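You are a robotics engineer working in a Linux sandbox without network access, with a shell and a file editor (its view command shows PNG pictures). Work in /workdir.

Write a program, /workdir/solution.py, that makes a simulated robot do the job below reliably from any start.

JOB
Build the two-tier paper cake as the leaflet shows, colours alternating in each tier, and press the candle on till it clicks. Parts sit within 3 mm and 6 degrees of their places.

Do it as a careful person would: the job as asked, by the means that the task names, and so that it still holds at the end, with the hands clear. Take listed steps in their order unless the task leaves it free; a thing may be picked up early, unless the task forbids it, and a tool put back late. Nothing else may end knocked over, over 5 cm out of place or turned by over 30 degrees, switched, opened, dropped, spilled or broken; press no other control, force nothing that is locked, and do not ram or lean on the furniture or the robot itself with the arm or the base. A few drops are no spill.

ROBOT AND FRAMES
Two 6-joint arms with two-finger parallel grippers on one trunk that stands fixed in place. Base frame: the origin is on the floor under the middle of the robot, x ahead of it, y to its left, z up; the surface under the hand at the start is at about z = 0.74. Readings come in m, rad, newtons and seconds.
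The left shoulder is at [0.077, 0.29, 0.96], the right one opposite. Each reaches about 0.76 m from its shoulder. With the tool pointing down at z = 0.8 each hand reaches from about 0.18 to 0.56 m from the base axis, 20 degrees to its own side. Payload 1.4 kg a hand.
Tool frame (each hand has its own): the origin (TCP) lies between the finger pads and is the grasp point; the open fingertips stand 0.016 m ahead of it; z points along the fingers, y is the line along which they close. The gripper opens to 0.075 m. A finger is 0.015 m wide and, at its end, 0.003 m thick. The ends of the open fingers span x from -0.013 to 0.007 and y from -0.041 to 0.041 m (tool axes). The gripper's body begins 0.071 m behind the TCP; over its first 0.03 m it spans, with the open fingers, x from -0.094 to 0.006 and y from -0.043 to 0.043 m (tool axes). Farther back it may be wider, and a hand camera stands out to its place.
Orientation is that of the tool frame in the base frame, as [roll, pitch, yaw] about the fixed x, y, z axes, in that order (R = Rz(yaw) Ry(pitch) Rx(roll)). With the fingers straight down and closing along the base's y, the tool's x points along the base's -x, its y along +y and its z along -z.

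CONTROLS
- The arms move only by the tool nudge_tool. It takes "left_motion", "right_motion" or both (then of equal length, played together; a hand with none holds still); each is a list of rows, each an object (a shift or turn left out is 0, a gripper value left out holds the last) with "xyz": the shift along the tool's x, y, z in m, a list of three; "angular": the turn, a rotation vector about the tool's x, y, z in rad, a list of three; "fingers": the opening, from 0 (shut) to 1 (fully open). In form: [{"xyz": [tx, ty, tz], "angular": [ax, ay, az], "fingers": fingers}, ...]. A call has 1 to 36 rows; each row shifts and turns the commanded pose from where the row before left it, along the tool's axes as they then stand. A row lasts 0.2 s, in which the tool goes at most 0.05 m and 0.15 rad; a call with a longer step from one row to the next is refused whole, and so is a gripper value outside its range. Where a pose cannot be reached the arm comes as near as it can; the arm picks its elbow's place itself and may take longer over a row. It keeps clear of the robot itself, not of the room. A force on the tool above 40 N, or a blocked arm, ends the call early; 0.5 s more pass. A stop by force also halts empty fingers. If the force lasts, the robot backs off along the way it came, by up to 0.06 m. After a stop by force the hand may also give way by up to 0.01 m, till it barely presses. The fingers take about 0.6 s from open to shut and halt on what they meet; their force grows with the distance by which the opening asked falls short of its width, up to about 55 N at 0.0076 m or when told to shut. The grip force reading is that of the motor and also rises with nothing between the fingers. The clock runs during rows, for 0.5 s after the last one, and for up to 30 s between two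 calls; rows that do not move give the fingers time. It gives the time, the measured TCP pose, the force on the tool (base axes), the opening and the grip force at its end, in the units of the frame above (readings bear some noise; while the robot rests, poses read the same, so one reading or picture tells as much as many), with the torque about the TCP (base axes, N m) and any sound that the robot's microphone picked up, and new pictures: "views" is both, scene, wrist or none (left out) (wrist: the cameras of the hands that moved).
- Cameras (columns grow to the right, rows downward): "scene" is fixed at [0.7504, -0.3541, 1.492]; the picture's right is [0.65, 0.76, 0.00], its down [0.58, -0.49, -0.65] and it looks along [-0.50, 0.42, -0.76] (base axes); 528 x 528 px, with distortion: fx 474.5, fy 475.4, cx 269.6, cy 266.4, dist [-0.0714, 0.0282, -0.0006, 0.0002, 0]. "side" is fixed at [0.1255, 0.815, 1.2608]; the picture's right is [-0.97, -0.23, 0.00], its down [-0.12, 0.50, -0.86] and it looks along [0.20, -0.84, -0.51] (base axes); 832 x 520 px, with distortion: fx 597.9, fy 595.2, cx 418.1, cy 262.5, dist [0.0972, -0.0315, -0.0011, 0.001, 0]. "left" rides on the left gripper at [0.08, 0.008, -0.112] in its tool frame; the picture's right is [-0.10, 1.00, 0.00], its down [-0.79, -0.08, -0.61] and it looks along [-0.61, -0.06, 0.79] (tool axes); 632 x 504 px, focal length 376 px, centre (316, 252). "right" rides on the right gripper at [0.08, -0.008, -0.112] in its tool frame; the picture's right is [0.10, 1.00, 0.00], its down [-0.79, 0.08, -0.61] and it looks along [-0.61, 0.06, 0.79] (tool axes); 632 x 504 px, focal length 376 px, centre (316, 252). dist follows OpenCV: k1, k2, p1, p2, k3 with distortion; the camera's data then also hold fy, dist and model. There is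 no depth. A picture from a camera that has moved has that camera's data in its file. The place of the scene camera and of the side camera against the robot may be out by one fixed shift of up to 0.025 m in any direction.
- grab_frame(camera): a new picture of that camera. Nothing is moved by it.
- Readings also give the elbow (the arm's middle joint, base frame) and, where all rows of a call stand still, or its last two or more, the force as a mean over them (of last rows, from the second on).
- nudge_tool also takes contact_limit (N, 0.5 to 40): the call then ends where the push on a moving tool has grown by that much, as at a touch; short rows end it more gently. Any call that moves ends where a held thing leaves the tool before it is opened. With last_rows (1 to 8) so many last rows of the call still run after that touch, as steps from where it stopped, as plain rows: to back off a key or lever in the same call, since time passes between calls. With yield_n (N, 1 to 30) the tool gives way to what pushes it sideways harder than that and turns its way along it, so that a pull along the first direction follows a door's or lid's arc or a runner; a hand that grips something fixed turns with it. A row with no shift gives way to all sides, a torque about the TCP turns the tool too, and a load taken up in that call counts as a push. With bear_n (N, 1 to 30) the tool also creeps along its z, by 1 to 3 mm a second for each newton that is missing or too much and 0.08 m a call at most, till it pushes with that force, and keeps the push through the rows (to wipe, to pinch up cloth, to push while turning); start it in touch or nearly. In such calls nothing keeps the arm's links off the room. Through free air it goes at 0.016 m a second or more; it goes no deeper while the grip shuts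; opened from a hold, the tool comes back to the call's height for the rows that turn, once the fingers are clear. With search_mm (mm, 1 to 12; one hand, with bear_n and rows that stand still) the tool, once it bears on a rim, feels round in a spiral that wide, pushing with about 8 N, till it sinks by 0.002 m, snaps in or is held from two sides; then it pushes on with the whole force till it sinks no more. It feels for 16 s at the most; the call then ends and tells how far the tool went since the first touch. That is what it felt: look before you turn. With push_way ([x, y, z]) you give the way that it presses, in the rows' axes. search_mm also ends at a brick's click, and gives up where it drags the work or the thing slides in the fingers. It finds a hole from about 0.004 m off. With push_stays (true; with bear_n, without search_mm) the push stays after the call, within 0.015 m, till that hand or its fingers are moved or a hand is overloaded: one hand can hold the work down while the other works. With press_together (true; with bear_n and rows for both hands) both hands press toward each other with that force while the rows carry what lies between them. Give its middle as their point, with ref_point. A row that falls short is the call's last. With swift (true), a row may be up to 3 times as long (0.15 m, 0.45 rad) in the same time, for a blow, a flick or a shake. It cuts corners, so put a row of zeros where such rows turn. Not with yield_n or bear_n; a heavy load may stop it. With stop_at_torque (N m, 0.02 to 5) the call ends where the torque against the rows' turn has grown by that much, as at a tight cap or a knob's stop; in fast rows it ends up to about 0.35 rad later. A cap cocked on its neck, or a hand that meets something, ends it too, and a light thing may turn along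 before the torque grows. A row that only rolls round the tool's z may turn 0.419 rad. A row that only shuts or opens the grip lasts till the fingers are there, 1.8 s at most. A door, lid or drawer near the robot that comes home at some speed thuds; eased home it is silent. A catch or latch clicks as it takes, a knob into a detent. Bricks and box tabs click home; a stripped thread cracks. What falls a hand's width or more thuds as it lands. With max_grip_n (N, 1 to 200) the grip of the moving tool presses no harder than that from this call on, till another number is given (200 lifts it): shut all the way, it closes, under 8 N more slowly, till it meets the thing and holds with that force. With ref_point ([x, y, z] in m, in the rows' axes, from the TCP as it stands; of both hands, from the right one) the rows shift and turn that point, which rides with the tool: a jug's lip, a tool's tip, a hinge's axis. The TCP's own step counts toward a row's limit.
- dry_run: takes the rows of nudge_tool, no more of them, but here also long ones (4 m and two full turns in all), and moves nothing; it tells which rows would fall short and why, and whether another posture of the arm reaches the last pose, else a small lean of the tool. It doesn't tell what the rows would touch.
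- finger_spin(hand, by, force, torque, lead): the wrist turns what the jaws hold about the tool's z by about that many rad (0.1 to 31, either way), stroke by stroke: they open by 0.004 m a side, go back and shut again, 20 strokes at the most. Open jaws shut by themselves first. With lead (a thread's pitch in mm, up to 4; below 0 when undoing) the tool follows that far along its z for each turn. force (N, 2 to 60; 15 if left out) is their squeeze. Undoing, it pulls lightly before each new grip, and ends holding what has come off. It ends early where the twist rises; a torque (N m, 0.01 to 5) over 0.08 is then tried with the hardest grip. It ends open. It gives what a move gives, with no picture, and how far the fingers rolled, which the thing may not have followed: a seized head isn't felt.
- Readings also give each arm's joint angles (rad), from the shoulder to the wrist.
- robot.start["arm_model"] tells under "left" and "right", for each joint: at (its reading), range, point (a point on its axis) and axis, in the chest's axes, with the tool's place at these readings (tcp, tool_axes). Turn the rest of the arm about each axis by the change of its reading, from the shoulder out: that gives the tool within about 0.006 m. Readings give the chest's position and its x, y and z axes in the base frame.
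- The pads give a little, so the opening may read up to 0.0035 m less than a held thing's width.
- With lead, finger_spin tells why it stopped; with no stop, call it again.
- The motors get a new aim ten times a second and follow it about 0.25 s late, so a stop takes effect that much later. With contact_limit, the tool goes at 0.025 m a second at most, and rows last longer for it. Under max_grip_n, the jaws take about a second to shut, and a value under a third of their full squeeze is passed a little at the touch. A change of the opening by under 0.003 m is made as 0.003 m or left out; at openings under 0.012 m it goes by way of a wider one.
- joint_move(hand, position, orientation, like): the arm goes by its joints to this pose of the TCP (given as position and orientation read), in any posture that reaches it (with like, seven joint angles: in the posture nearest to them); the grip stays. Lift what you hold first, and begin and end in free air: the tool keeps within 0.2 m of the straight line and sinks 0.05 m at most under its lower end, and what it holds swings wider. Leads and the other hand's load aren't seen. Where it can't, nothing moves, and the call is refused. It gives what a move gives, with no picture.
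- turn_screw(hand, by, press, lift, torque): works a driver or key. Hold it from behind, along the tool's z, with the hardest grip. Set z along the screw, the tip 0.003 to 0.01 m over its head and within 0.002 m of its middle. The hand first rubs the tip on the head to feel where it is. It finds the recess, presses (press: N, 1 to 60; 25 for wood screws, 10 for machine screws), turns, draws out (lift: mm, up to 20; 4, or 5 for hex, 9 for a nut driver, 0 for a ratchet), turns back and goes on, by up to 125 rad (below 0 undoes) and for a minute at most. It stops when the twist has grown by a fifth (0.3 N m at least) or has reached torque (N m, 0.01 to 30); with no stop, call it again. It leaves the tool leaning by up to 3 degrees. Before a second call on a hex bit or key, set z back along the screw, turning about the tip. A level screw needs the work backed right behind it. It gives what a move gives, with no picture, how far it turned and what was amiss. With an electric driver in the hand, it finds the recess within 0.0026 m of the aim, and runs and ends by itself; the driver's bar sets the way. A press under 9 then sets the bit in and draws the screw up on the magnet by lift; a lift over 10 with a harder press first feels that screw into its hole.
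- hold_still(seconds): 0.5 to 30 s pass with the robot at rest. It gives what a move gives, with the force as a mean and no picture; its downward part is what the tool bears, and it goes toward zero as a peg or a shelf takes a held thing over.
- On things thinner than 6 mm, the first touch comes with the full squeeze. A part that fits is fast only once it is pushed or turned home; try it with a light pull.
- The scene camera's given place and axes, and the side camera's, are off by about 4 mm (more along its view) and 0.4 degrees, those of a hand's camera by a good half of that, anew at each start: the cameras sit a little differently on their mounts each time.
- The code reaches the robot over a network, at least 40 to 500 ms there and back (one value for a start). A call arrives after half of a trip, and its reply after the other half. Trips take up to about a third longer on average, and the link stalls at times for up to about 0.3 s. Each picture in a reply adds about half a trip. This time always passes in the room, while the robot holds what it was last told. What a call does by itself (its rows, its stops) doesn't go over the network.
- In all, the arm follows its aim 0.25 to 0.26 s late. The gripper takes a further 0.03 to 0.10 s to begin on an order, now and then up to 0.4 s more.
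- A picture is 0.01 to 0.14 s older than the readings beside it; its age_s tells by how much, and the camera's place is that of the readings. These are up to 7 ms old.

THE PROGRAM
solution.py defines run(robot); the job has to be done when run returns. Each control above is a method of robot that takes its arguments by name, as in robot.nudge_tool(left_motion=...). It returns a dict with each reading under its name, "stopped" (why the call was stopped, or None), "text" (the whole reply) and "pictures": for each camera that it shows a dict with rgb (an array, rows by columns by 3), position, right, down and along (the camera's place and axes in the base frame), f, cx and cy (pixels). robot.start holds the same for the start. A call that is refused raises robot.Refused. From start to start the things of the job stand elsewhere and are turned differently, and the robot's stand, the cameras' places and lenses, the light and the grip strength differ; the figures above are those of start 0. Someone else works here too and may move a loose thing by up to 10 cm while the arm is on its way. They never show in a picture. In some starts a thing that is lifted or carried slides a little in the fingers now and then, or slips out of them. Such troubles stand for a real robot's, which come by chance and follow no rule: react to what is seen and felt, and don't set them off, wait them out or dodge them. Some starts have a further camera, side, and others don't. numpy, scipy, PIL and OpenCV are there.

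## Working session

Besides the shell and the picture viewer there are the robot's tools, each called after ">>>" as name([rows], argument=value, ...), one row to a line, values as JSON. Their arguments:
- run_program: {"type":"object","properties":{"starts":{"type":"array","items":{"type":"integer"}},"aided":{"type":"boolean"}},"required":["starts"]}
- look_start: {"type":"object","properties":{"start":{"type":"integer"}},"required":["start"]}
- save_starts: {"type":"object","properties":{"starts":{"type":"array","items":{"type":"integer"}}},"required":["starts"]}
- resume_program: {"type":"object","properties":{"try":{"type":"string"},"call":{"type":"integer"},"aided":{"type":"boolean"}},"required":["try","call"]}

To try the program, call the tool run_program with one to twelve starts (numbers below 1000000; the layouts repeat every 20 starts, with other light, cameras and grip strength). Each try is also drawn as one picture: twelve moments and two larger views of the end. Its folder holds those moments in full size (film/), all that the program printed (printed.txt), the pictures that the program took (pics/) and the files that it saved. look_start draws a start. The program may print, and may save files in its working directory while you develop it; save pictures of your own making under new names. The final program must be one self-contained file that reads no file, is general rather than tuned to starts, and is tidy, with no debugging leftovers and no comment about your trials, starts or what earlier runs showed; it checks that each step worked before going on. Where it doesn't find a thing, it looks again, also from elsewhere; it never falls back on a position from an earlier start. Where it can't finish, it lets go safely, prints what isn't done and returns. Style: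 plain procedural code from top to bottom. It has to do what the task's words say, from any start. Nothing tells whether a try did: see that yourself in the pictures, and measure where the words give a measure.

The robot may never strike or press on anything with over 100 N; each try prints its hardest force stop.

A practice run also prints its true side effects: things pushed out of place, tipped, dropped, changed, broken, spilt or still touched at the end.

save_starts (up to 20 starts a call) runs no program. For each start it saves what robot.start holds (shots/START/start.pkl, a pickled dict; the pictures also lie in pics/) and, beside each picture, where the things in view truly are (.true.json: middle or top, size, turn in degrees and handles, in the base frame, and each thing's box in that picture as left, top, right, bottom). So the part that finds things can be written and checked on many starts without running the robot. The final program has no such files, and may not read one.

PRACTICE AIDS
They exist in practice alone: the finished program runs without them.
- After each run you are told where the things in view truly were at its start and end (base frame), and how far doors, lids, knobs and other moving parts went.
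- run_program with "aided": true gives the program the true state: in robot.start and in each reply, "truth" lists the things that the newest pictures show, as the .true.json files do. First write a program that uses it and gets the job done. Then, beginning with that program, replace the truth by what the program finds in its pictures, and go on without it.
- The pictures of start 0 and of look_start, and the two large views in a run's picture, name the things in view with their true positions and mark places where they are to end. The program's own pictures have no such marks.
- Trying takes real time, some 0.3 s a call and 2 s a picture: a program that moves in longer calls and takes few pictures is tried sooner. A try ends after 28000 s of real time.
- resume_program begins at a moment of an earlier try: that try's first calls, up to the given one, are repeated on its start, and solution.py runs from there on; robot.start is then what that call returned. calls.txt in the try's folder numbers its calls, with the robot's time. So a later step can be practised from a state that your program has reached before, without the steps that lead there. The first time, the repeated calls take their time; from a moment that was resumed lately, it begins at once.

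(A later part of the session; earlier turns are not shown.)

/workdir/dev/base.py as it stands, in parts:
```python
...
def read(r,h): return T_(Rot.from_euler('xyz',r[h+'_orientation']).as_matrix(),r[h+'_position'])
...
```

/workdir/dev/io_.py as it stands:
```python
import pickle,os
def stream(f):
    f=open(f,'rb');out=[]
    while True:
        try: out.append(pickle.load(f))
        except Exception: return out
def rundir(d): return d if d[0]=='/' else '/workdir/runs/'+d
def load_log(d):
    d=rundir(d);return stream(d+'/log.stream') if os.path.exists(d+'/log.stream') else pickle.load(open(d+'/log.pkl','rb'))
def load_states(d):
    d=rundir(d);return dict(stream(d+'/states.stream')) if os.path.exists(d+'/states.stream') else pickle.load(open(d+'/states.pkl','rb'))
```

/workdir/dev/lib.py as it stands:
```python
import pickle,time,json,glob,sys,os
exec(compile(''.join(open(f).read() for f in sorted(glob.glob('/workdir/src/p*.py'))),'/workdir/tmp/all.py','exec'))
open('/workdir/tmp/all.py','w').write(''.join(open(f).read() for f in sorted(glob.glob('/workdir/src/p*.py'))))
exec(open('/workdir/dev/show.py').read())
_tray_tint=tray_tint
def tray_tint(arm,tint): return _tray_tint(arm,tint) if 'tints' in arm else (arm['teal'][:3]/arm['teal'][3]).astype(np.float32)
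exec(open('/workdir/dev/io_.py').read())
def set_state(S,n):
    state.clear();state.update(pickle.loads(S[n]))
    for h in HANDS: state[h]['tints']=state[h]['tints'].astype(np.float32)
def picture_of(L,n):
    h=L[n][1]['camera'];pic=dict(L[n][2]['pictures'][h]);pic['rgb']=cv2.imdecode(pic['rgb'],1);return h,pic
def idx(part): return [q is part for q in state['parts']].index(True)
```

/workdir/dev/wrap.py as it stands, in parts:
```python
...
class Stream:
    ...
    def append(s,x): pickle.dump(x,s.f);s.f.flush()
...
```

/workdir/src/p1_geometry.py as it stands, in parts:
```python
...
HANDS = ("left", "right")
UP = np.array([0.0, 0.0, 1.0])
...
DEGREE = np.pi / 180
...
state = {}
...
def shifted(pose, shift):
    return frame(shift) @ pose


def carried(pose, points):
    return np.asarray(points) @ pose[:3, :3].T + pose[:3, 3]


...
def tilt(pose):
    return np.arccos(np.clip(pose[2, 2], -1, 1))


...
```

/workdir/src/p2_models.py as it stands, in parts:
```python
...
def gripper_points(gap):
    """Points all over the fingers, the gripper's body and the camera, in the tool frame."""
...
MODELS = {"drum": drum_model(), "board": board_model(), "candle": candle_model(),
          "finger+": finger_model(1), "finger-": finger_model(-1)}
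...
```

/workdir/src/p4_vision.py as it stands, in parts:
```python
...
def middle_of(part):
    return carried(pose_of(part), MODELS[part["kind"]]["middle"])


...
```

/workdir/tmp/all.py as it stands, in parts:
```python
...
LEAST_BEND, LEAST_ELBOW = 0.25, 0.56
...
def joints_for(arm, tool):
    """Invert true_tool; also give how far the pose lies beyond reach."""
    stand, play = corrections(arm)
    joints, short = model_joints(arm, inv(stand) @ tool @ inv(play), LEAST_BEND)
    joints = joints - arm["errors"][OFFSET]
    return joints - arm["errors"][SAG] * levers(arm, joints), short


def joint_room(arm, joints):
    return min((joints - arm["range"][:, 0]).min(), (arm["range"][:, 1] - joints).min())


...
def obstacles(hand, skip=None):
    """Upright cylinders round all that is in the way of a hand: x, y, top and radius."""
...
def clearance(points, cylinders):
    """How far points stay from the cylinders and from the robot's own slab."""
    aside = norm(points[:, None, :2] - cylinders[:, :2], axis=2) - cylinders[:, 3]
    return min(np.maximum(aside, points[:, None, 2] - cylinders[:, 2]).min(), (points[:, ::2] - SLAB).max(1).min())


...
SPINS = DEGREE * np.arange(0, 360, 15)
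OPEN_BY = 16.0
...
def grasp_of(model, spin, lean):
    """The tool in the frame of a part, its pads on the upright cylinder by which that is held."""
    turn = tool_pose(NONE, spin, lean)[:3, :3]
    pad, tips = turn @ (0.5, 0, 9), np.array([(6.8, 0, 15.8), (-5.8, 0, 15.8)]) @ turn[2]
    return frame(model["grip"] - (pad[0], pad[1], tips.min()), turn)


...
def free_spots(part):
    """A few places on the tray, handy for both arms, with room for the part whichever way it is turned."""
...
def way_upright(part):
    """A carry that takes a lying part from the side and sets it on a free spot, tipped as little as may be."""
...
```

>>> run_program(starts=[340,341,342,343,344,345], aided=true)

```text
start 340: the program ran to its end; ended at 413 s after 144 calls; force stops 0; side effects: none; picture: runs/040_start340/film.png
truly, at the start (base frame, m): gold cake drum middle [0.27, 0.071, 0.804], turned 4.0 degrees; large pink cake wedge middle [0.211, 0.233, 0.772], turned 1.0 degrees; large brown cake wedge middle [0.213, 0.313, 0.772], turned -179.0 degrees; large pink cake wedge middle [0.307, 0.315, 0.772], turned 1.0 degrees; large brown cake wedge middle [0.208, 0.393, 0.772], turned 1.0 degrees; large pink cake wedge middle [0.309, 0.395, 0.772], turned -179.0 degrees; large brown cake wedge middle [0.312, 0.235, 0.772], turned -179.0 degrees; large pink cake wedge middle [0.407, 0.237, 0.772], turned 1.0 degrees; large brown cake wedge middle [0.409, 0.318, 0.772], turned -179.0 degrees; small tier board middle [0.389, -0.231, 0.778], turned -89.0 degrees; small yellow cake wedge middle [0.215, -0.107, 0.768], turned 10.0 degrees; small white cake wedge middle [0.217, -0.186, 0.768], turned -6.0 degrees; small yellow cake wedge middle [0.285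, -0.105, 0.768], turned -10.0 degrees; small white cake wedge middle [0.219, -0.267, 0.768], turned 7.0 degrees; small yellow cake wedge middle [0.289, -0.266, 0.768], turned 13.0 degrees; small white cake wedge middle [0.287, -0.185, 0.768], turned -3.0 degrees
truly, at the end (base frame, m): gold cake drum middle [0.27, 0.071, 0.804], turned 4.0 degrees; large pink cake wedge middle [0.211, 0.233, 0.772], turned 1.0 degrees; large brown cake wedge middle [0.213, 0.313, 0.772], turned -179.0 degrees; large pink cake wedge middle [0.307, 0.315, 0.772], turned 1.0 degrees; large brown cake wedge middle [0.208, 0.393, 0.772], turned 1.0 degrees; large pink cake wedge middle [0.309, 0.395, 0.772], turned -179.0 degrees; large brown cake wedge middle [0.312, 0.235, 0.772], turned -179.0 degrees; large pink cake wedge middle [0.407, 0.237, 0.772], turned 1.0 degrees; large brown cake wedge middle [0.342, -0.047, 0.781], turned -145.0 degrees; small tier board middle [0.389, -0.231, 0.778], turned -89.0 degrees; small yellow cake wedge middle [0.215, -0.107, 0.768], turned 10.0 degrees; small white cake wedge middle [0.217, -0.186, 0.768], turned -6.0 degrees; small yellow cake wedge middle [0.285, -0.105, 0.768], turned -10.0 degrees; small white cake wedge middle [0.219, -0.267, 0.768], turned 7.0 degrees; small yellow cake wedge middle [0.289, -0.266, 0.768], turned 13.0 degrees; small white cake wedge middle [0.287, -0.185, 0.768], turned -3.0 degrees
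 141  401.8 RESULT brown doubt carries 3
Not done, as test. Not on the cake: pink, pink, pink, pink, brown, brown, brown, brown, board, yellow, yellow, yellow, white, white, white, candle.
calls 144 cpu 67 MB 250

start 341: the program ran to its end; ended at 467 s after 191 calls; force stops 0; side effects: none; picture: runs/040_start341/film.png
truly, at the start (base frame, m): gold cake drum middle [0.437, 0.167, 0.804], turned -114.0 degrees; large pink cake wedge middle [0.33, 0.342, 0.772], turned -2.0 degrees; large brown cake wedge middle [0.336, 0.421, 0.772], turned 178.0 degrees; large pink cake wedge middle [0.43, 0.419, 0.772], turned -2.0 degrees; large brown cake wedge middle [0.335, 0.502, 0.772], turned -2.0 degrees; large pink cake wedge middle [0.436, 0.498, 0.772], turned 178.0 degrees; large brown cake wedge middle [0.431, 0.339, 0.772], turned 178.0 degrees; large pink cake wedge middle [0.526, 0.336, 0.772], turned -2.0 degrees; large brown cake wedge middle [0.531, 0.416, 0.772], turned 178.0 degrees; small tier board middle [0.502, -0.158, 0.778], turned -49.0 degrees; small yellow cake wedge middle [0.317, 0.001, 0.768], turned 7.0 degrees; small white cake wedge middle [0.314, -0.078, 0.768], turned -9.0 degrees; small yellow cake wedge middle [0.387, 0.0, 0.768], turned -13.0 degrees; small white cake wedge middle [0.312, -0.158, 0.768], turned 4.0 degrees; small yellow cake wedge middle [0.382, -0.161, 0.768], turned 10.0 degrees; small white cake wedge middle [0.37, -0.308, 0.763], turned 79.0 degrees
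truly, at the end (base frame, m): gold cake drum middle [0.437, 0.167, 0.804], turned -114.0 degrees; large pink cake wedge middle [0.52, 0.005, 0.763], turned -113.0 degrees; large brown cake wedge middle [0.335, 0.424, 0.772], turned 179.0 degrees; large pink cake wedge middle [0.43, 0.419, 0.772], turned -2.0 degrees; large brown cake wedge middle [0.351, 0.377, 0.781], turned -117.0 degrees; large pink cake wedge middle [0.513, 0.406, 0.781], turned -38.0 degrees; large brown cake wedge middle [0.431, 0.339, 0.772], turned 178.0 degrees; large pink cake wedge middle [0.526, 0.336, 0.772], turned -2.0 degrees; large brown cake wedge middle [0.411, -0.079, 0.772], turned -72.0 degrees; small tier board middle [0.502, -0.158, 0.778], turned -49.0 degrees; small yellow cake wedge middle [0.317, 0.001, 0.768], turned 7.0 degrees; small white cake wedge middle [0.313, -0.076, 0.768], turned -8.0 degrees; small yellow cake wedge middle [0.387, 0.0, 0.768], turned -13.0 degrees; small white cake wedge middle [0.309, -0.161, 0.768], turned 9.0 degrees; small yellow cake wedge middle [0.383, -0.164, 0.768], turned 5.0 degrees; small white cake wedge middle [0.37, -0.308, 0.763], turned 79.0 degrees
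 103  236.3 RESULT brown tilt 0 carries 1
 131  306.4 RESULT pink tilt 90 carries 0
 157  377.8 RESULT pink tilt 90 carries 0
 189  454.6 RESULT brown tilt 91 carries 0
Not done, as test. Not on the cake: pink, pink, pink, pink, brown, brown, brown, brown, board, yellow, yellow, yellow, white, white, white, candle.
calls 191 cpu 82 MB 266

start 342: the program ran to its end; ended at 487 s after 160 calls; force stops 0; side effects: none; picture: runs/040_start342/film.png
truly, at the start (base frame, m): gold cake drum middle [0.493, 0.075, 0.804], turned -92.0 degrees; large pink cake wedge middle [0.379, 0.247, 0.772], turned -2.0 degrees; large brown cake wedge middle [0.385, 0.327, 0.772], turned 178.0 degrees; large pink cake wedge middle [0.479, 0.323, 0.772], turned -2.0 degrees; large brown cake wedge middle [0.384, 0.407, 0.772], turned -2.0 degrees; large pink cake wedge middle [0.485, 0.403, 0.772], turned 178.0 degrees; large brown cake wedge middle [0.48, 0.243, 0.772], turned 178.0 degrees; large pink cake wedge middle [0.575, 0.24, 0.772], turned -2.0 degrees; large brown cake wedge middle [0.581, 0.32, 0.772], turned 178.0 degrees; small tier board middle [0.557, -0.248, 0.778], turned -78.0 degrees; small yellow cake wedge middle [0.364, -0.093, 0.768], turned 7.0 degrees; small white cake wedge middle [0.362, -0.173, 0.768], turned -9.0 degrees; small yellow cake wedge middle [0.434, -0.095, 0.768], turned -13.0 degrees; small white cake wedge middle [0.359, -0.253, 0.768], turned 4.0 degrees; small yellow cake wedge middle [0.429, -0.256, 0.768], turned 10.0 degrees; small white cake wedge middle [0.432, -0.175, 0.768], turned -6.0 degrees
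truly, at the end (base frame, m): gold cake drum middle [0.493, 0.075, 0.804], turned -92.0 degrees; large pink cake wedge middle [0.379, 0.247, 0.772], turned -2.0 degrees; large brown cake wedge middle [0.404, -0.053, 0.781], turned 119.0 degrees; large pink cake wedge middle [0.479, 0.323, 0.772], turned -2.0 degrees; large brown cake wedge middle [0.587, 0.417, 0.763], turned -10.0 degrees; large pink cake wedge middle [0.708, 0.383, 0.758], turned 101.0 degrees; large brown cake wedge middle [0.48, 0.243, 0.772], turned 178.0 degrees; large pink cake wedge middle [0.575, 0.24, 0.772], turned -2.0 degrees; large brown cake wedge middle [0.581, 0.32, 0.772], turned 178.0 degrees; small tier board middle [0.557, -0.248, 0.778], turned -78.0 degrees; small yellow cake wedge middle [0.388, 0.303, 0.765], turned 133.0 degrees; small white cake wedge middle [0.362, -0.173, 0.768], turned -9.0 degrees; small yellow cake wedge middle [0.434, -0.095, 0.768], turned -13.0 degrees; small white cake wedge middle [0.359, -0.253, 0.768], turned 4.0 degrees; small yellow cake wedge middle [0.429, -0.256, 0.768], turned 10.0 degrees; small white cake wedge middle [0.432, -0.175, 0.768], turned -6.0 degrees
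  79  210.9 RESULT brown tilt 90 carries 0
 105  296.1 RESULT brown tilt 91 carries 0
 132  390.4 RESULT yellow tilt 91 carries 0
 157  469.0 RESULT pink tilt 90 carries 0
Not done, as test. Not on the cake: pink, pink, pink, pink, brown, brown, brown, brown, board, yellow, yellow, yellow, white, white, white, candle.
calls 160 cpu 72 MB 264

start 343: the program ran to its end; ended at 368 s after 151 calls; force stops 0; side effects: none; picture: runs/040_start343/film.png
truly, at the start (base frame, m): gold cake drum middle [0.384, 0.112, 0.804], turned -88.0 degrees; large pink cake wedge middle [0.258, 0.276, 0.772], turned 2.0 degrees; large brown cake wedge middle [0.258, 0.356, 0.772], turned -178.0 degrees; large pink cake wedge middle [0.353, 0.359, 0.772], turned 2.0 degrees; large brown cake wedge middle [0.252, 0.436, 0.772], turned 2.0 degrees; large pink cake wedge middle [0.353, 0.439, 0.772], turned -178.0 degrees; large brown cake wedge middle [0.359, 0.28, 0.772], turned -178.0 degrees; large pink cake wedge middle [0.454, 0.283, 0.772], turned 2.0 degrees; large brown cake wedge middle [0.454, 0.363, 0.772], turned -178.0 degrees; small tier board middle [0.443, -0.186, 0.778], turned -88.0 degrees; small yellow cake wedge middle [0.268, -0.065, 0.768], turned 11.0 degrees; small white cake wedge middle [0.27, -0.144, 0.768], turned -5.0 degrees; small yellow cake wedge middle [0.337, -0.061, 0.768], turned -9.0 degrees; small white cake wedge middle [0.274, -0.224, 0.768], turned 8.0 degrees; small yellow cake wedge middle [0.344, -0.222, 0.768], turned 14.0 degrees; small white cake wedge middle [0.34, -0.141, 0.768], turned -2.0 degrees
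truly, at the end (base frame, m): gold cake drum middle [0.384, 0.112, 0.804], turned -88.0 degrees; large pink cake wedge middle [0.258, 0.276, 0.772], turned 2.0 degrees; large brown cake wedge middle [0.258, 0.356, 0.772], turned -178.0 degrees; large pink cake wedge middle [0.37, 0.335, 0.772], turned 3.0 degrees; large brown cake wedge middle [0.284, 0.451, 0.772], turned -6.0 degrees; large pink cake wedge middle [0.356, 0.439, 0.772], turned -179.0 degrees; large brown cake wedge middle [0.359, 0.28, 0.772], turned -178.0 degrees; large pink cake wedge middle [0.454, 0.283, 0.772], turned 2.0 degrees; large brown cake wedge middle [0.454, 0.363, 0.772], turned -178.0 degrees; small tier board middle [0.443, -0.186, 0.778], turned -88.0 degrees; small yellow cake wedge middle [0.268, -0.065, 0.768], turned 11.0 degrees; small white cake wedge middle [0.27, -0.144, 0.768], turned -5.0 degrees; small yellow cake wedge middle [0.337, -0.061, 0.768], turned -9.0 degrees; small white cake wedge middle [0.265, 0.153, 0.768], turned -157.0 degrees; small yellow cake wedge middle [0.344, -0.222, 0.768], turned 14.0 degrees; small white cake wedge middle [0.34, -0.141, 0.768], turned -2.0 degrees
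  92  222.8 RESULT white tilt 0 carries 1
 129  322.5 RESULT candle tilt 95 carries 0
 149  363.1 RESULT brown tilt 0 carries 0
Not done, as test. Not on the cake: pink, pink, pink, pink, brown, brown, brown, brown, board, yellow, yellow, yellow, white, white, white, candle.
calls 151 cpu 51 MB 236

start 344: the program ran to its end; ended at 437 s after 166 calls; force stops 0; side effects: none; picture: runs/040_start344/film.png
truly, at the start (base frame, m): gold cake drum middle [0.338, 0.089, 0.804], turned -94.0 degrees; large pink cake wedge middle [0.23, 0.264, 0.772], turned -4.0 degrees; large brown cake wedge middle [0.238, 0.344, 0.772], turned 176.0 degrees; large pink cake wedge middle [0.333, 0.338, 0.772], turned -4.0 degrees; large brown cake wedge middle [0.24, 0.424, 0.772], turned -4.0 degrees; large pink cake wedge middle [0.341, 0.417, 0.772], turned 176.0 degrees; large brown cake wedge middle [0.331, 0.258, 0.772], turned 176.0 degrees; large pink cake wedge middle [0.426, 0.252, 0.772], turned -4.0 degrees; large brown cake wedge middle [0.434, 0.331, 0.772], turned 176.0 degrees; small tier board middle [0.387, -0.228, 0.778], turned -74.0 degrees; small yellow cake wedge middle [0.205, -0.075, 0.768], turned 5.0 degrees; small white cake wedge middle [0.199, -0.154, 0.768], turned -11.0 degrees; small yellow cake wedge middle [0.274, -0.079, 0.768], turned -15.0 degrees; small white cake wedge middle [0.194, -0.235, 0.768], turned 2.0 degrees; small yellow cake wedge middle [0.264, -0.24, 0.768], turned 8.0 degrees; small white cake wedge middle [0.269, -0.159, 0.768], turned -8.0 degrees
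truly, at the end (base frame, m): gold cake drum middle [0.338, 0.089, 0.804], turned -94.0 degrees; large pink cake wedge middle [0.23, 0.264, 0.772], turned -4.0 degrees; large brown cake wedge middle [0.415, -0.015, 0.781], turned 68.0 degrees; large pink cake wedge middle [0.333, 0.338, 0.772], turned -4.0 degrees; large brown cake wedge middle [0.249, 0.394, 0.772], turned 1.0 degrees; large pink cake wedge middle [0.341, 0.417, 0.772], turned 176.0 degrees; large brown cake wedge middle [0.331, 0.258, 0.772], turned 176.0 degrees; large pink cake wedge middle [0.426, 0.252, 0.772], turned -4.0 degrees; large brown cake wedge middle [0.434, 0.331, 0.772], turned 176.0 degrees; small tier board middle [0.387, -0.228, 0.778], turned -74.0 degrees; small yellow cake wedge middle [0.401, 0.391, 0.765], turned -142.0 degrees; small white cake wedge middle [0.199, -0.154, 0.768], turned -11.0 degrees; small yellow cake wedge middle [0.274, -0.079, 0.768], turned -15.0 degrees; small white cake wedge middle [0.194, -0.235, 0.768], turned 2.0 degrees; small yellow cake wedge middle [0.264, -0.24, 0.768], turned 8.0 degrees; small white cake wedge middle [0.39, -0.124, 0.76], turned -126.0 degrees
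  97  245.5 RESULT yellow tilt 92 carries 0
 136  340.0 RESULT brown tilt 90 carries 0
 164  421.9 RESULT white tilt 88 carries 0
Not done, as test. Not on the cake: pink, pink, pink, pink, brown, brown, brown, brown, board, yellow, yellow, yellow, white, white, white, candle.
calls 166 cpu 71 MB 255

start 345: the program ran to its end; ended at 1077 s after 441 calls; force stops 0; side effects: none; picture: runs/040_start345/film.png
truly, at the start (base frame, m): gold cake drum middle [0.383, 0.175, 0.804], turned -17.0 degrees; large pink cake wedge middle [0.298, 0.342, 0.772], turned 2.0 degrees; large brown cake wedge middle [0.298, 0.422, 0.772], turned -178.0 degrees; large pink cake wedge middle [0.393, 0.426, 0.772], turned 2.0 degrees; large brown cake wedge middle [0.291, 0.502, 0.772], turned 2.0 degrees; large pink cake wedge middle [0.393, 0.506, 0.772], turned -178.0 degrees; large brown cake wedge middle [0.399, 0.346, 0.772], turned -178.0 degrees; large pink cake wedge middle [0.494, 0.35, 0.772], turned 2.0 degrees; large brown cake wedge middle [0.494, 0.43, 0.772], turned -178.0 degrees; small tier board middle [0.5, -0.133, 0.778], turned -11.0 degrees; small yellow cake wedge middle [0.309, 0.002, 0.768], turned 11.0 degrees; small white cake wedge middle [0.312, -0.077, 0.768], turned -5.0 degrees; small yellow cake wedge middle [0.379, 0.006, 0.768], turned -9.0 degrees; small white cake wedge middle [0.315, -0.158, 0.768], turned 8.0 degrees; small yellow cake wedge middle [0.385, -0.155, 0.768], turned 14.0 degrees; small white cake wedge middle [0.382, -0.075, 0.768], turned -2.0 degrees
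truly, at the end (base frame, m): gold cake drum middle [0.383, 0.175, 0.804], turned -17.0 degrees; large pink cake wedge middle [0.298, 0.342, 0.772], turned 2.0 degrees; large brown cake wedge middle [0.528, 0.166, 0.784], turned -2.0 degrees; large pink cake wedge middle [0.393, 0.426, 0.772], turned 2.0 degrees; large brown cake wedge middle [0.291, 0.502, 0.772], turned 2.0 degrees; large pink cake wedge middle [0.393, 0.506, 0.772], turned -178.0 degrees; large brown cake wedge middle [0.399, 0.346, 0.772], turned -178.0 degrees; large pink cake wedge middle [0.494, 0.349, 0.772], turned 1.0 degrees; large brown cake wedge middle [0.513, 0.438, 0.772], turned -118.0 degrees; small tier board middle [0.503, -0.133, 0.778], turned -12.0 degrees; small yellow cake wedge middle [0.309, 0.002, 0.768], turned 11.0 degrees; small white cake wedge middle [0.312, -0.077, 0.768], turned -5.0 degrees; small yellow cake wedge middle [0.379, 0.006, 0.768], turned -9.0 degrees; small white cake wedge middle [0.315, -0.158, 0.768], turned 8.0 degrees; small yellow cake wedge middle [0.417, -0.147, 0.764], turned -41.0 degrees; small white cake wedge middle [0.382, -0.075, 0.768], turned -2.0 degrees
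  72  156.7 RESULT candle tilt 95 carries 0
 104  233.6 RESULT brown tilt 131 carries 0
 121  280.1 RESULT brown tilt 0 carries 0
 439 1070.7 RESULT yellow doubt carries 2
Not done, as test. Not on the cake: pink, pink, pink, pink, brown, brown, brown, brown, board, yellow, yellow, yellow, white, white, white, candle.
calls 441 cpu 214 MB 251
```

```bash
cd /workdir && python3 dev/t_toss.py 040 | grep -v "ATTIT" | sed 's/down \[[^]]*\]//; s/cpu [0-9.]*//' | cut -c1-150
```

```text
== 040_start340
76 192.7 TOSS brown 5 [439. -28. 825.] tilt 64  
93 241.9 FOUND None [440. -4. 840.] tilt 46    TRUE bro [342 -47 781] t90
93 241.9 PLAN right brown#5 seat None lean -60 spin 75 cost 2.21 UPRIGHT tool 16 -> 45 part 46 -> 15 at [372. 122. 758.]   
95 255.6 PICK False gap 33.5 0.1  
107 294.6 FOUND 0.67 [438. -2. 844.] tilt 45    TRUE bro [342 -47 781] t90
107 294.6 PLAN left brown#5 seat None lean -60 spin 45 cost 2.47 UPRIGHT tool 25 -> 45 part 45 -> 15 at [394. 139. 765.]   
109 302.7 PICK False gap 32.8 0.0  
118 329.7 FOUND 0.71 [438. -2. 844.] tilt 46    TRUE bro [342 -47 781] t90
118 329.7 PLAN right brown#5 seat None lean -60 spin 90 cost 3.12 UPRIGHT tool 19 -> 45 part 46 -> 15 at [381. 130. 753.]   
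124 349.8 PICK False gap 33.5 0.1  
136 388.2 FOUND 0.70 [438. -1. 844.] tilt 46    TRUE bro [342 -47 781] t90
136 388.2 PLAN left brown#5 seat None lean -60 spin 60 cost 3.55 UPRIGHT tool 19 -> 45 part 46 -> 15 at [406. 141. 762.]   
138 395.3 PICK False gap 32.8 0.1  
141 401.8 RESULT brown doubt carries 3  TRUE bro [342 -47 781] t90
== 040_start341
65 149.2 TOSS brown 7 [ 350. -106. 824.] tilt 64  
86 194.9 FOUND None [ 350. -119. 772.] tilt 41    TRUE bro [ 352 -113  777] t40
86 194.9 PLAN right brown#7 seat None lean -30 spin 105 cost 0.41 UPRIGHT tool 11 -> 18 part 41 -> 12 at [394. -35. 747.]   
103 236.3 RESULT brown tilt 0 carries 1  
117 269.7 TOSS pink 1 [547. 22. 808.] tilt 68  
131 306.4 FOUND None [524. -1. 764.] tilt 90    TRUE pin [520   5 763] t90
131 306.4 PLAN None   
131 306.4 RESULT pink tilt 90 carries 0  TRUE pin [520   5 763] t90
143 341.3 TOSS pink 3 [565. 410. 817.] tilt 63  
157 377.8 FOUND None [523. 407. 782.] tilt 90    TRUE pin [520   5 763] t90 pin [513 406 781] t90
157 377.8 PLAN None   
157 377.8 RESULT pink tilt 90 carries 0  TRUE pin [520   5 763] t90 pin [513 406 781] t90
170 410.8 TOSS brown 8 [340. 335. 835.] tilt 64  
189 454.6 FOUND None [362. 372. 782.] tilt 91    TRUE pin [520   5 763] t90 bro [351 377 781] t90 pin [513 406 781] t90
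189 454.6 PLAN None   
189 454.6 RESULT brown tilt 91 carries 0  TRUE pin [520   5 763] t90 bro [351 377 781] t90 pin [513 406 781] t90
== 040_start342
61 159.1 TOSS brown 6 [421. -30. 867.] tilt 66  
79 210.9 FOUND None [401. -43. 782.] tilt 90    TRUE bro [404 -53 781] t90
79 210.9 PLAN None   
79 210.9 RESULT brown tilt 90 carries 0  TRUE bro [404 -53 781] t90
91 254.9 TOSS brown 7 [549. 446. 802.] tilt 63  
105 296.1 FOUND None [578. 430. 764.] tilt 91    TRUE bro [404 -53 781] t90 bro [589 415 763] t90
105 296.1 PLAN None   
105 296.1 RESULT brown tilt 91 carries 0  TRUE bro [404 -53 781] t90 bro [589 415 763] t90
118 346.1 TOSS yellow 12 [398. 319. 781.] tilt 57  
132 390.4 FOUND None [382. 315. 766.] tilt 91    TRUE bro [404 -53 781] t90 bro [589 415 763] t90 yel [388 303 765] t90
132 390.4 PLAN None   
132 390.4 RESULT yellow tilt 91 carries 0  TRUE bro [404 -53 781] t90 bro [589 415 763] t90 yel [388 303 765] t90
143 428.3 TOSS pink 4 [622. 376. 840.] tilt 64  
157 469.0 FOUND None [690. 389. 760.] tilt 90    TRUE bro [404 -53 781] t90 bro [587 417 763] t90 pin [708 383 758] t90 yel [388 303 765] t90
157 469.0 PLAN None   
157 469.0 RESULT pink tilt 90 carries 0  TRUE bro [404 -53 781] t90 bro [587 417 763] t90 pin [708 383 758] t90 yel [388 303 765] t90
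== 040_start343
57 128.0 TOSS white 15 [398. -66. 828.] tilt 70  
71 172.8 FOUND None [408. -84. 762.] tilt 86    TRUE whi [413 -87 760] t90
72 172.8 PLAN right white#15 seat None lean -80 spin 255 cost 4.55 UPRIGHT tool 15 -> 45 part 86 -> 35 at [291. 158. 752.]   
92 222.8 RESULT white tilt 0 carries 1  
98 239.7 PICK False gap 34.4 0.0  
115 284.4 TOSS candle 16 [442. -96. 847.] tilt 64  
129 322.5 FOUND 0.23 [433. -96. 754.] tilt 95    
129 322.5 PLAN None   
129 322.5 RESULT candle tilt 95 carries 0  
145 354.5 !! nudge_tool stopped in row 6 (left hand): the held thing left the tool; the commanded pose is now the measured one ['s  
149 363.1 RESULT brown tilt 0 carries 0  
== 040_start344
83 202.4 TOSS yellow 11 [414. 408. 833.] tilt 82  
97 245.5 FOUND None [397. 398. 766.] tilt 92    TRUE yel [401 391 765] t90
97 245.5 PLAN None   
97 245.5 RESULT yellow tilt 92 carries 0  TRUE yel [401 391 765] t90
102 258.8 PICK False gap 35.4 0.2  
119 291.7 TOSS brown 7 [429. -26. 808.] tilt 67  
136 340.0 FOUND None [422. -16. 781.] tilt 90    TRUE bro [415 -15 781] t90 yel [401 391 765] t90
136 340.0 PLAN None   
136 340.0 RESULT brown tilt 90 carries 0  TRUE bro [415 -15 781] t90 yel [401 391 765] t90
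150 377.2 TOSS white 13 [ 417. -121. 815.] tilt 62  
164 421.9 FOUND None [ 398. -126. 761.] tilt 88    TRUE bro [415 -15 781] t90 yel [401 391 765] t90 whi [ 390 -124  760] t90
164 421.9 PLAN None   
164 421.9 RESULT white tilt 88 carries 0  TRUE bro [415 -15 781] t90 yel [401 391 765] t90 whi [ 390 -124  760] t90
== 040_start345
54 113.8 TOSS candle 16 [521. -39. 820.] tilt 71  
72 156.7 FOUND 0.26 [530. -36. 754.] tilt 95    
72 156.7 PLAN None   
72 156.7 RESULT candle tilt 95 carries 0  
90 197.3 TOSS brown 5 [551. 166. 852.] tilt 67  
104 233.6 FOUND None [593. 114. 791.] tilt 131    TRUE bro [528 166 784] t113
104 233.6 PLAN None   
104 233.6 RESULT brown tilt 131 carries 0  TRUE bro [528 166 784] t113
115 267.1 TOSS brown 6 [459. 423. 819.] tilt 61  
121 280.1 RESULT brown tilt 0 carries 0  TRUE bro [528 166 784] t113
134 307.1 TOSS yellow 12 [ 410. -132. 832.] tilt 69  
148 347.5 FOUND None [ 410. -149. 765.] tilt 89    TRUE bro [528 166 784] t113 yel [ 415 -155  765] t90
149 347.5 PLAN right yellow#12 seat None lean -50 spin 210 cost 2.54 UPRIGHT tool 39 -> 33 part 89 -> 17 at [315. 81. 743.]   
158 376.7 PICK False gap 0.0 0.1  
172 417.3 NOTFOUND 0.37  [ 410.91 -146.9   765.09] TRUE bro [528 166 784] t113 yel [ 417 -147  764] t126
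226 540.4 PLAN right yellow#12 seat None lean -40 spin 210 cost 3.15 UPRIGHT tool 42 -> 26 part 82 -> 14 at [315. 82. 743.]   
231 550.6 PICK False gap 33.0 0.1  
244 589.7 NOTFOUND 0.31  [ 413.11 -143.42  767.15] TRUE bro [528 166 784] t113 yel [ 417 -147  764] t126
```

```bash
cd /workdir && cat > dev/t_up.py <<'EOF'
exec(open('/workdir/dev/lib.py').read())
import collections,re
def reaches(*a): return True
def why(arm,tool,rise,points,cyl):
    high,short=joints_for(arm,shifted(tool,rise*UP))
    if short>0 or high[2]<LEAST_ELBOW: return 'reach'
    low=joints_for(arm,tool)[0]
    if min(joint_room(arm,high),joint_room(arm,low))<.07:
        r=np.minimum(np.minimum(high-arm['range'][:,0],arm['range'][:,1]-high),np.minimum(low-arm['range'][:,0],arm['range'][:,1]-low));return 'joint%d'%r.argmin()
    P_=carried(tool,points)
    if clearance(P_,cyl[:1])<4: return 'floor'
    if clearance(P_,cyl)<4: return 'parts'
    return 'ok'
CS=[]
for d in sorted(sum((glob.glob('/workdir/runs/%s*'%p) for p in sys.argv[1:]),[])):
    S=load_states(d);last=None
    for line in open(d+'/trace.txt'):
        w=line.split()
        if len(w)>3 and w[2]=='ROUND': last=int(w[3])
        if len(w)>3 and w[2]=='PLAN' and last:
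            key=max((k for k in S if str(k).startswith('plan') and int(k[4:])<=int(w[0])),key=lambda k:int(k[4:]));set_state(S,key);p=state['parts'][last]
            if tilt(p['pose'])<1.2: continue
            CS.append((d[-12:],key,last,S[key]))
            model=MODELS[p['kind']];pts=gripper_points(model['width']+OPEN_BY);grip={"grip":np.maximum(model["grip"],28*UP)}
            c=collections.Counter();oks=[]
            for hand,spin,lean in product(HANDS,SPINS,DEGREE*np.arange(-40,81,10)):
                t=p['pose']@grasp_of(grip,spin,lean)
                if t[2,2]<-.6:
                    r=why(state[hand],t,50,pts,obstacles(hand,p));c[r]+=1
            w_=way_upright(p)
            print(d[-3:],key,p['kind'],middle_of(p).round(0),'up',p['pose'][:2,2],dict(c),'spots',len(free_spots(p)),None if w_ is None else round(w_['cost'],1))
pickle.dump(CS,open('/workdir/tmp/ups.pkl','wb'))
EOF
OMP_NUM_THREADS=1 python3 dev/t_up.py 040; python3 -c "
exec(open('/workdir/dev/lib.py').read())
S=load_states('040_start340');set_state(S,0);print(state['left']['range'])"
```

```text
341 plan131 pink [524.  -1. 764.] up [-0.91  0.41] {'parts': 22, 'joint5': 26, 'floor': 1, 'reach': 7} spots 2 None
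341 plan157 pink [523. 407. 782.] up [-0.63 -0.78] {'joint5': 27, 'floor': 3, 'joint3': 1, 'reach': 31} spots 2 None
341 plan189 brown [362. 372. 782.] up [-0.87  0.49] {'floor': 9, 'parts': 10, 'joint5': 6, 'reach': 30, 'joint2': 3} spots 1 None
342 plan79 brown [401. -43. 782.] up [-0.86 -0.51] {'floor': 11, 'parts': 11, 'reach': 12, 'joint5': 28} spots 0 None
342 plan105 brown [578. 430. 764.] up [-0.14 -0.99] {'reach': 43, 'parts': 13} spots 1 None
342 plan132 yellow [382. 315. 766.] up [-0.72 -0.69] {'floor': 11, 'parts': 2, 'joint5': 29, 'joint3': 1, 'reach': 13} spots 3 None
342 plan157 pink [690. 389. 760.] up [-0.98 -0.2 ] {'joint5': 20, 'reach': 36, 'parts': 2} spots 2 None
343 plan71 white [408. -84. 762.] up [ 0.08 -0.99] {'reach': 36, 'ok': 8, 'joint3': 3, 'parts': 18, 'floor': 3} spots 3 4.5
343 plan129 candle [433. -96. 754.] up [-0.48 -0.87] {'reach': 19, 'floor': 4, 'joint5': 23} spots 3 None
344 plan97 yellow [397. 398. 766.] up [-0.8 -0.6] {'parts': 1, 'joint5': 25, 'reach': 26} spots 3 None
344 plan136 brown [422. -16. 781.] up [-0.93  0.36] {'joint5': 28, 'floor': 15, 'parts': 15, 'joint3': 1, 'reach': 3} spots 0 None
344 plan164 white [ 398. -126.  761.] up [-0.83  0.56] {'parts': 30, 'joint5': 29, 'floor': 2, 'joint3': 3} spots 3 None
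345 plan72 candle [530. -36. 754.] up [0.04 1.  ] {'joint5': 13, 'reach': 32, 'floor': 3} spots 3 None
345 plan104 brown [593. 114. 791.] up [-0.72  0.21] {'joint5': 3, 'reach': 1} spots 1 None
345 plan148 yellow [ 410. -149.  765.] up [-0.14 -0.99] {'reach': 32, 'ok': 26, 'joint3': 3, 'floor': 2, 'parts': 1} spots 3 2.5
345 plan223 yellow [ 414. -148.  767.] up [-0.19 -0.97] {'reach': 40, 'parts': 2, 'ok': 34, 'joint3': 2, 'floor': 1, 'joint5': 3} spots 3 3.2
[[-2.58  3.02]
 [-1.54  2.06]
 [ 0.03  3.05]
 [-1.54  1.54]
 [ 0.03  3.11]
 [-2.06  2.06]]
```

```bash
cd /workdir && grep -E "look|ROUND|ATTI" runs/040_start340/trace.txt | awk '$1>=76 && $1<=93' | cut -c1-120; grep -E "look|ROUND|ATTI" runs/040_start345/trace.txt | awk '$1>=90 && $1<=104' | cut -c1-120; grep ATTIT runs/040*/trace.txt | awk '{printf "%s ", $NF}'; python3 - <<'EOF'
import cv2,numpy as np,re
rows=[]
for r,a,b in (('040_start340',80,95),('040_start345',93,104)):
    ns=[int(l.split()[0]) for l in open(f'/workdir/runs/{r}/trace.txt') if ' look ' in l and a<=int(l.split()[0])<=b][-5:]
    ims=[cv2.resize(cv2.imread(f'/workdir/runs/{r}/v{n:04d}.jpg'),(400,319),interpolation=cv2.INTER_AREA) for n in ns]
    while len(ims)<5: ims.append(ims[0]*0)
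    rows.append(np.hstack(ims))
cv2.imwrite('/workdir/tmp/m.png',np.vstack(rows))
EOF
python3 -c "
exec(open('/workdir/dev/lib.py').read())
S=load_states('040_start340');set_state(S,0);a=state['left'];print(carried(inv(a['tool']),np.vstack([a['points'],a['wrist']])))"
```

```text
  80  200.5 look left 5:0.13? 9:0.45 10:0.69 11:0.72 13:0.76 15:0.78 16:0.38? 
  85  214.8 look right 0:0.82 1:0.77 6:0.80 16:0.73 
  85  214.8 ROUND 5 [438.8  -27.23 764.85]
  87  223.1 look right 0:0.80 1:0.75 4:0.78 7:0.63 16:0.75 
  89  229.1 look right 0:0.83 1:0.72 
  91  235.5 look right 9:0.76 16:0.52 
  93  241.9 look right 0:0.83 1:0.72 
  93  241.9 ATTITUDE score 0.56
  94  204.2 look left  
  96  210.2 look left 0:0.85 3:0.74 9:0.84 16:0.84 
  96  210.2 ROUND 5 [551.32 165.52 764.85]
  98  217.3 look left 0:0.82 3:0.79 6:0.79 
 100  222.8 look left 16:0.83 
 102  228.2 look left 0:0.83 11:0.73 12:0.69 13:0.83 14:0.81 16:0.85 
 104  233.6 look left 16:0.83 
 104  233.6 ATTITUDE score 0.57
0.56 0.83 0.92 0.80 0.65 0.69 0.81 0.69 0.50 0.77 0.78 0.84 0.73 0.82 0.82 0.57 0.84 0.38 0.39 0.38 0.38 [[ 235.75  141.57  108.41]
 [ 217.74  132.37   67.6 ]
 [ 177.14  111.31 -192.39]
 [ -43.94   -0.15 -240.37]
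 [ -79.28  -17.73 -166.29]
 [ -44.01   -0.01 -131.06]
 [ -44.01   -0.01 -166.28]]
```

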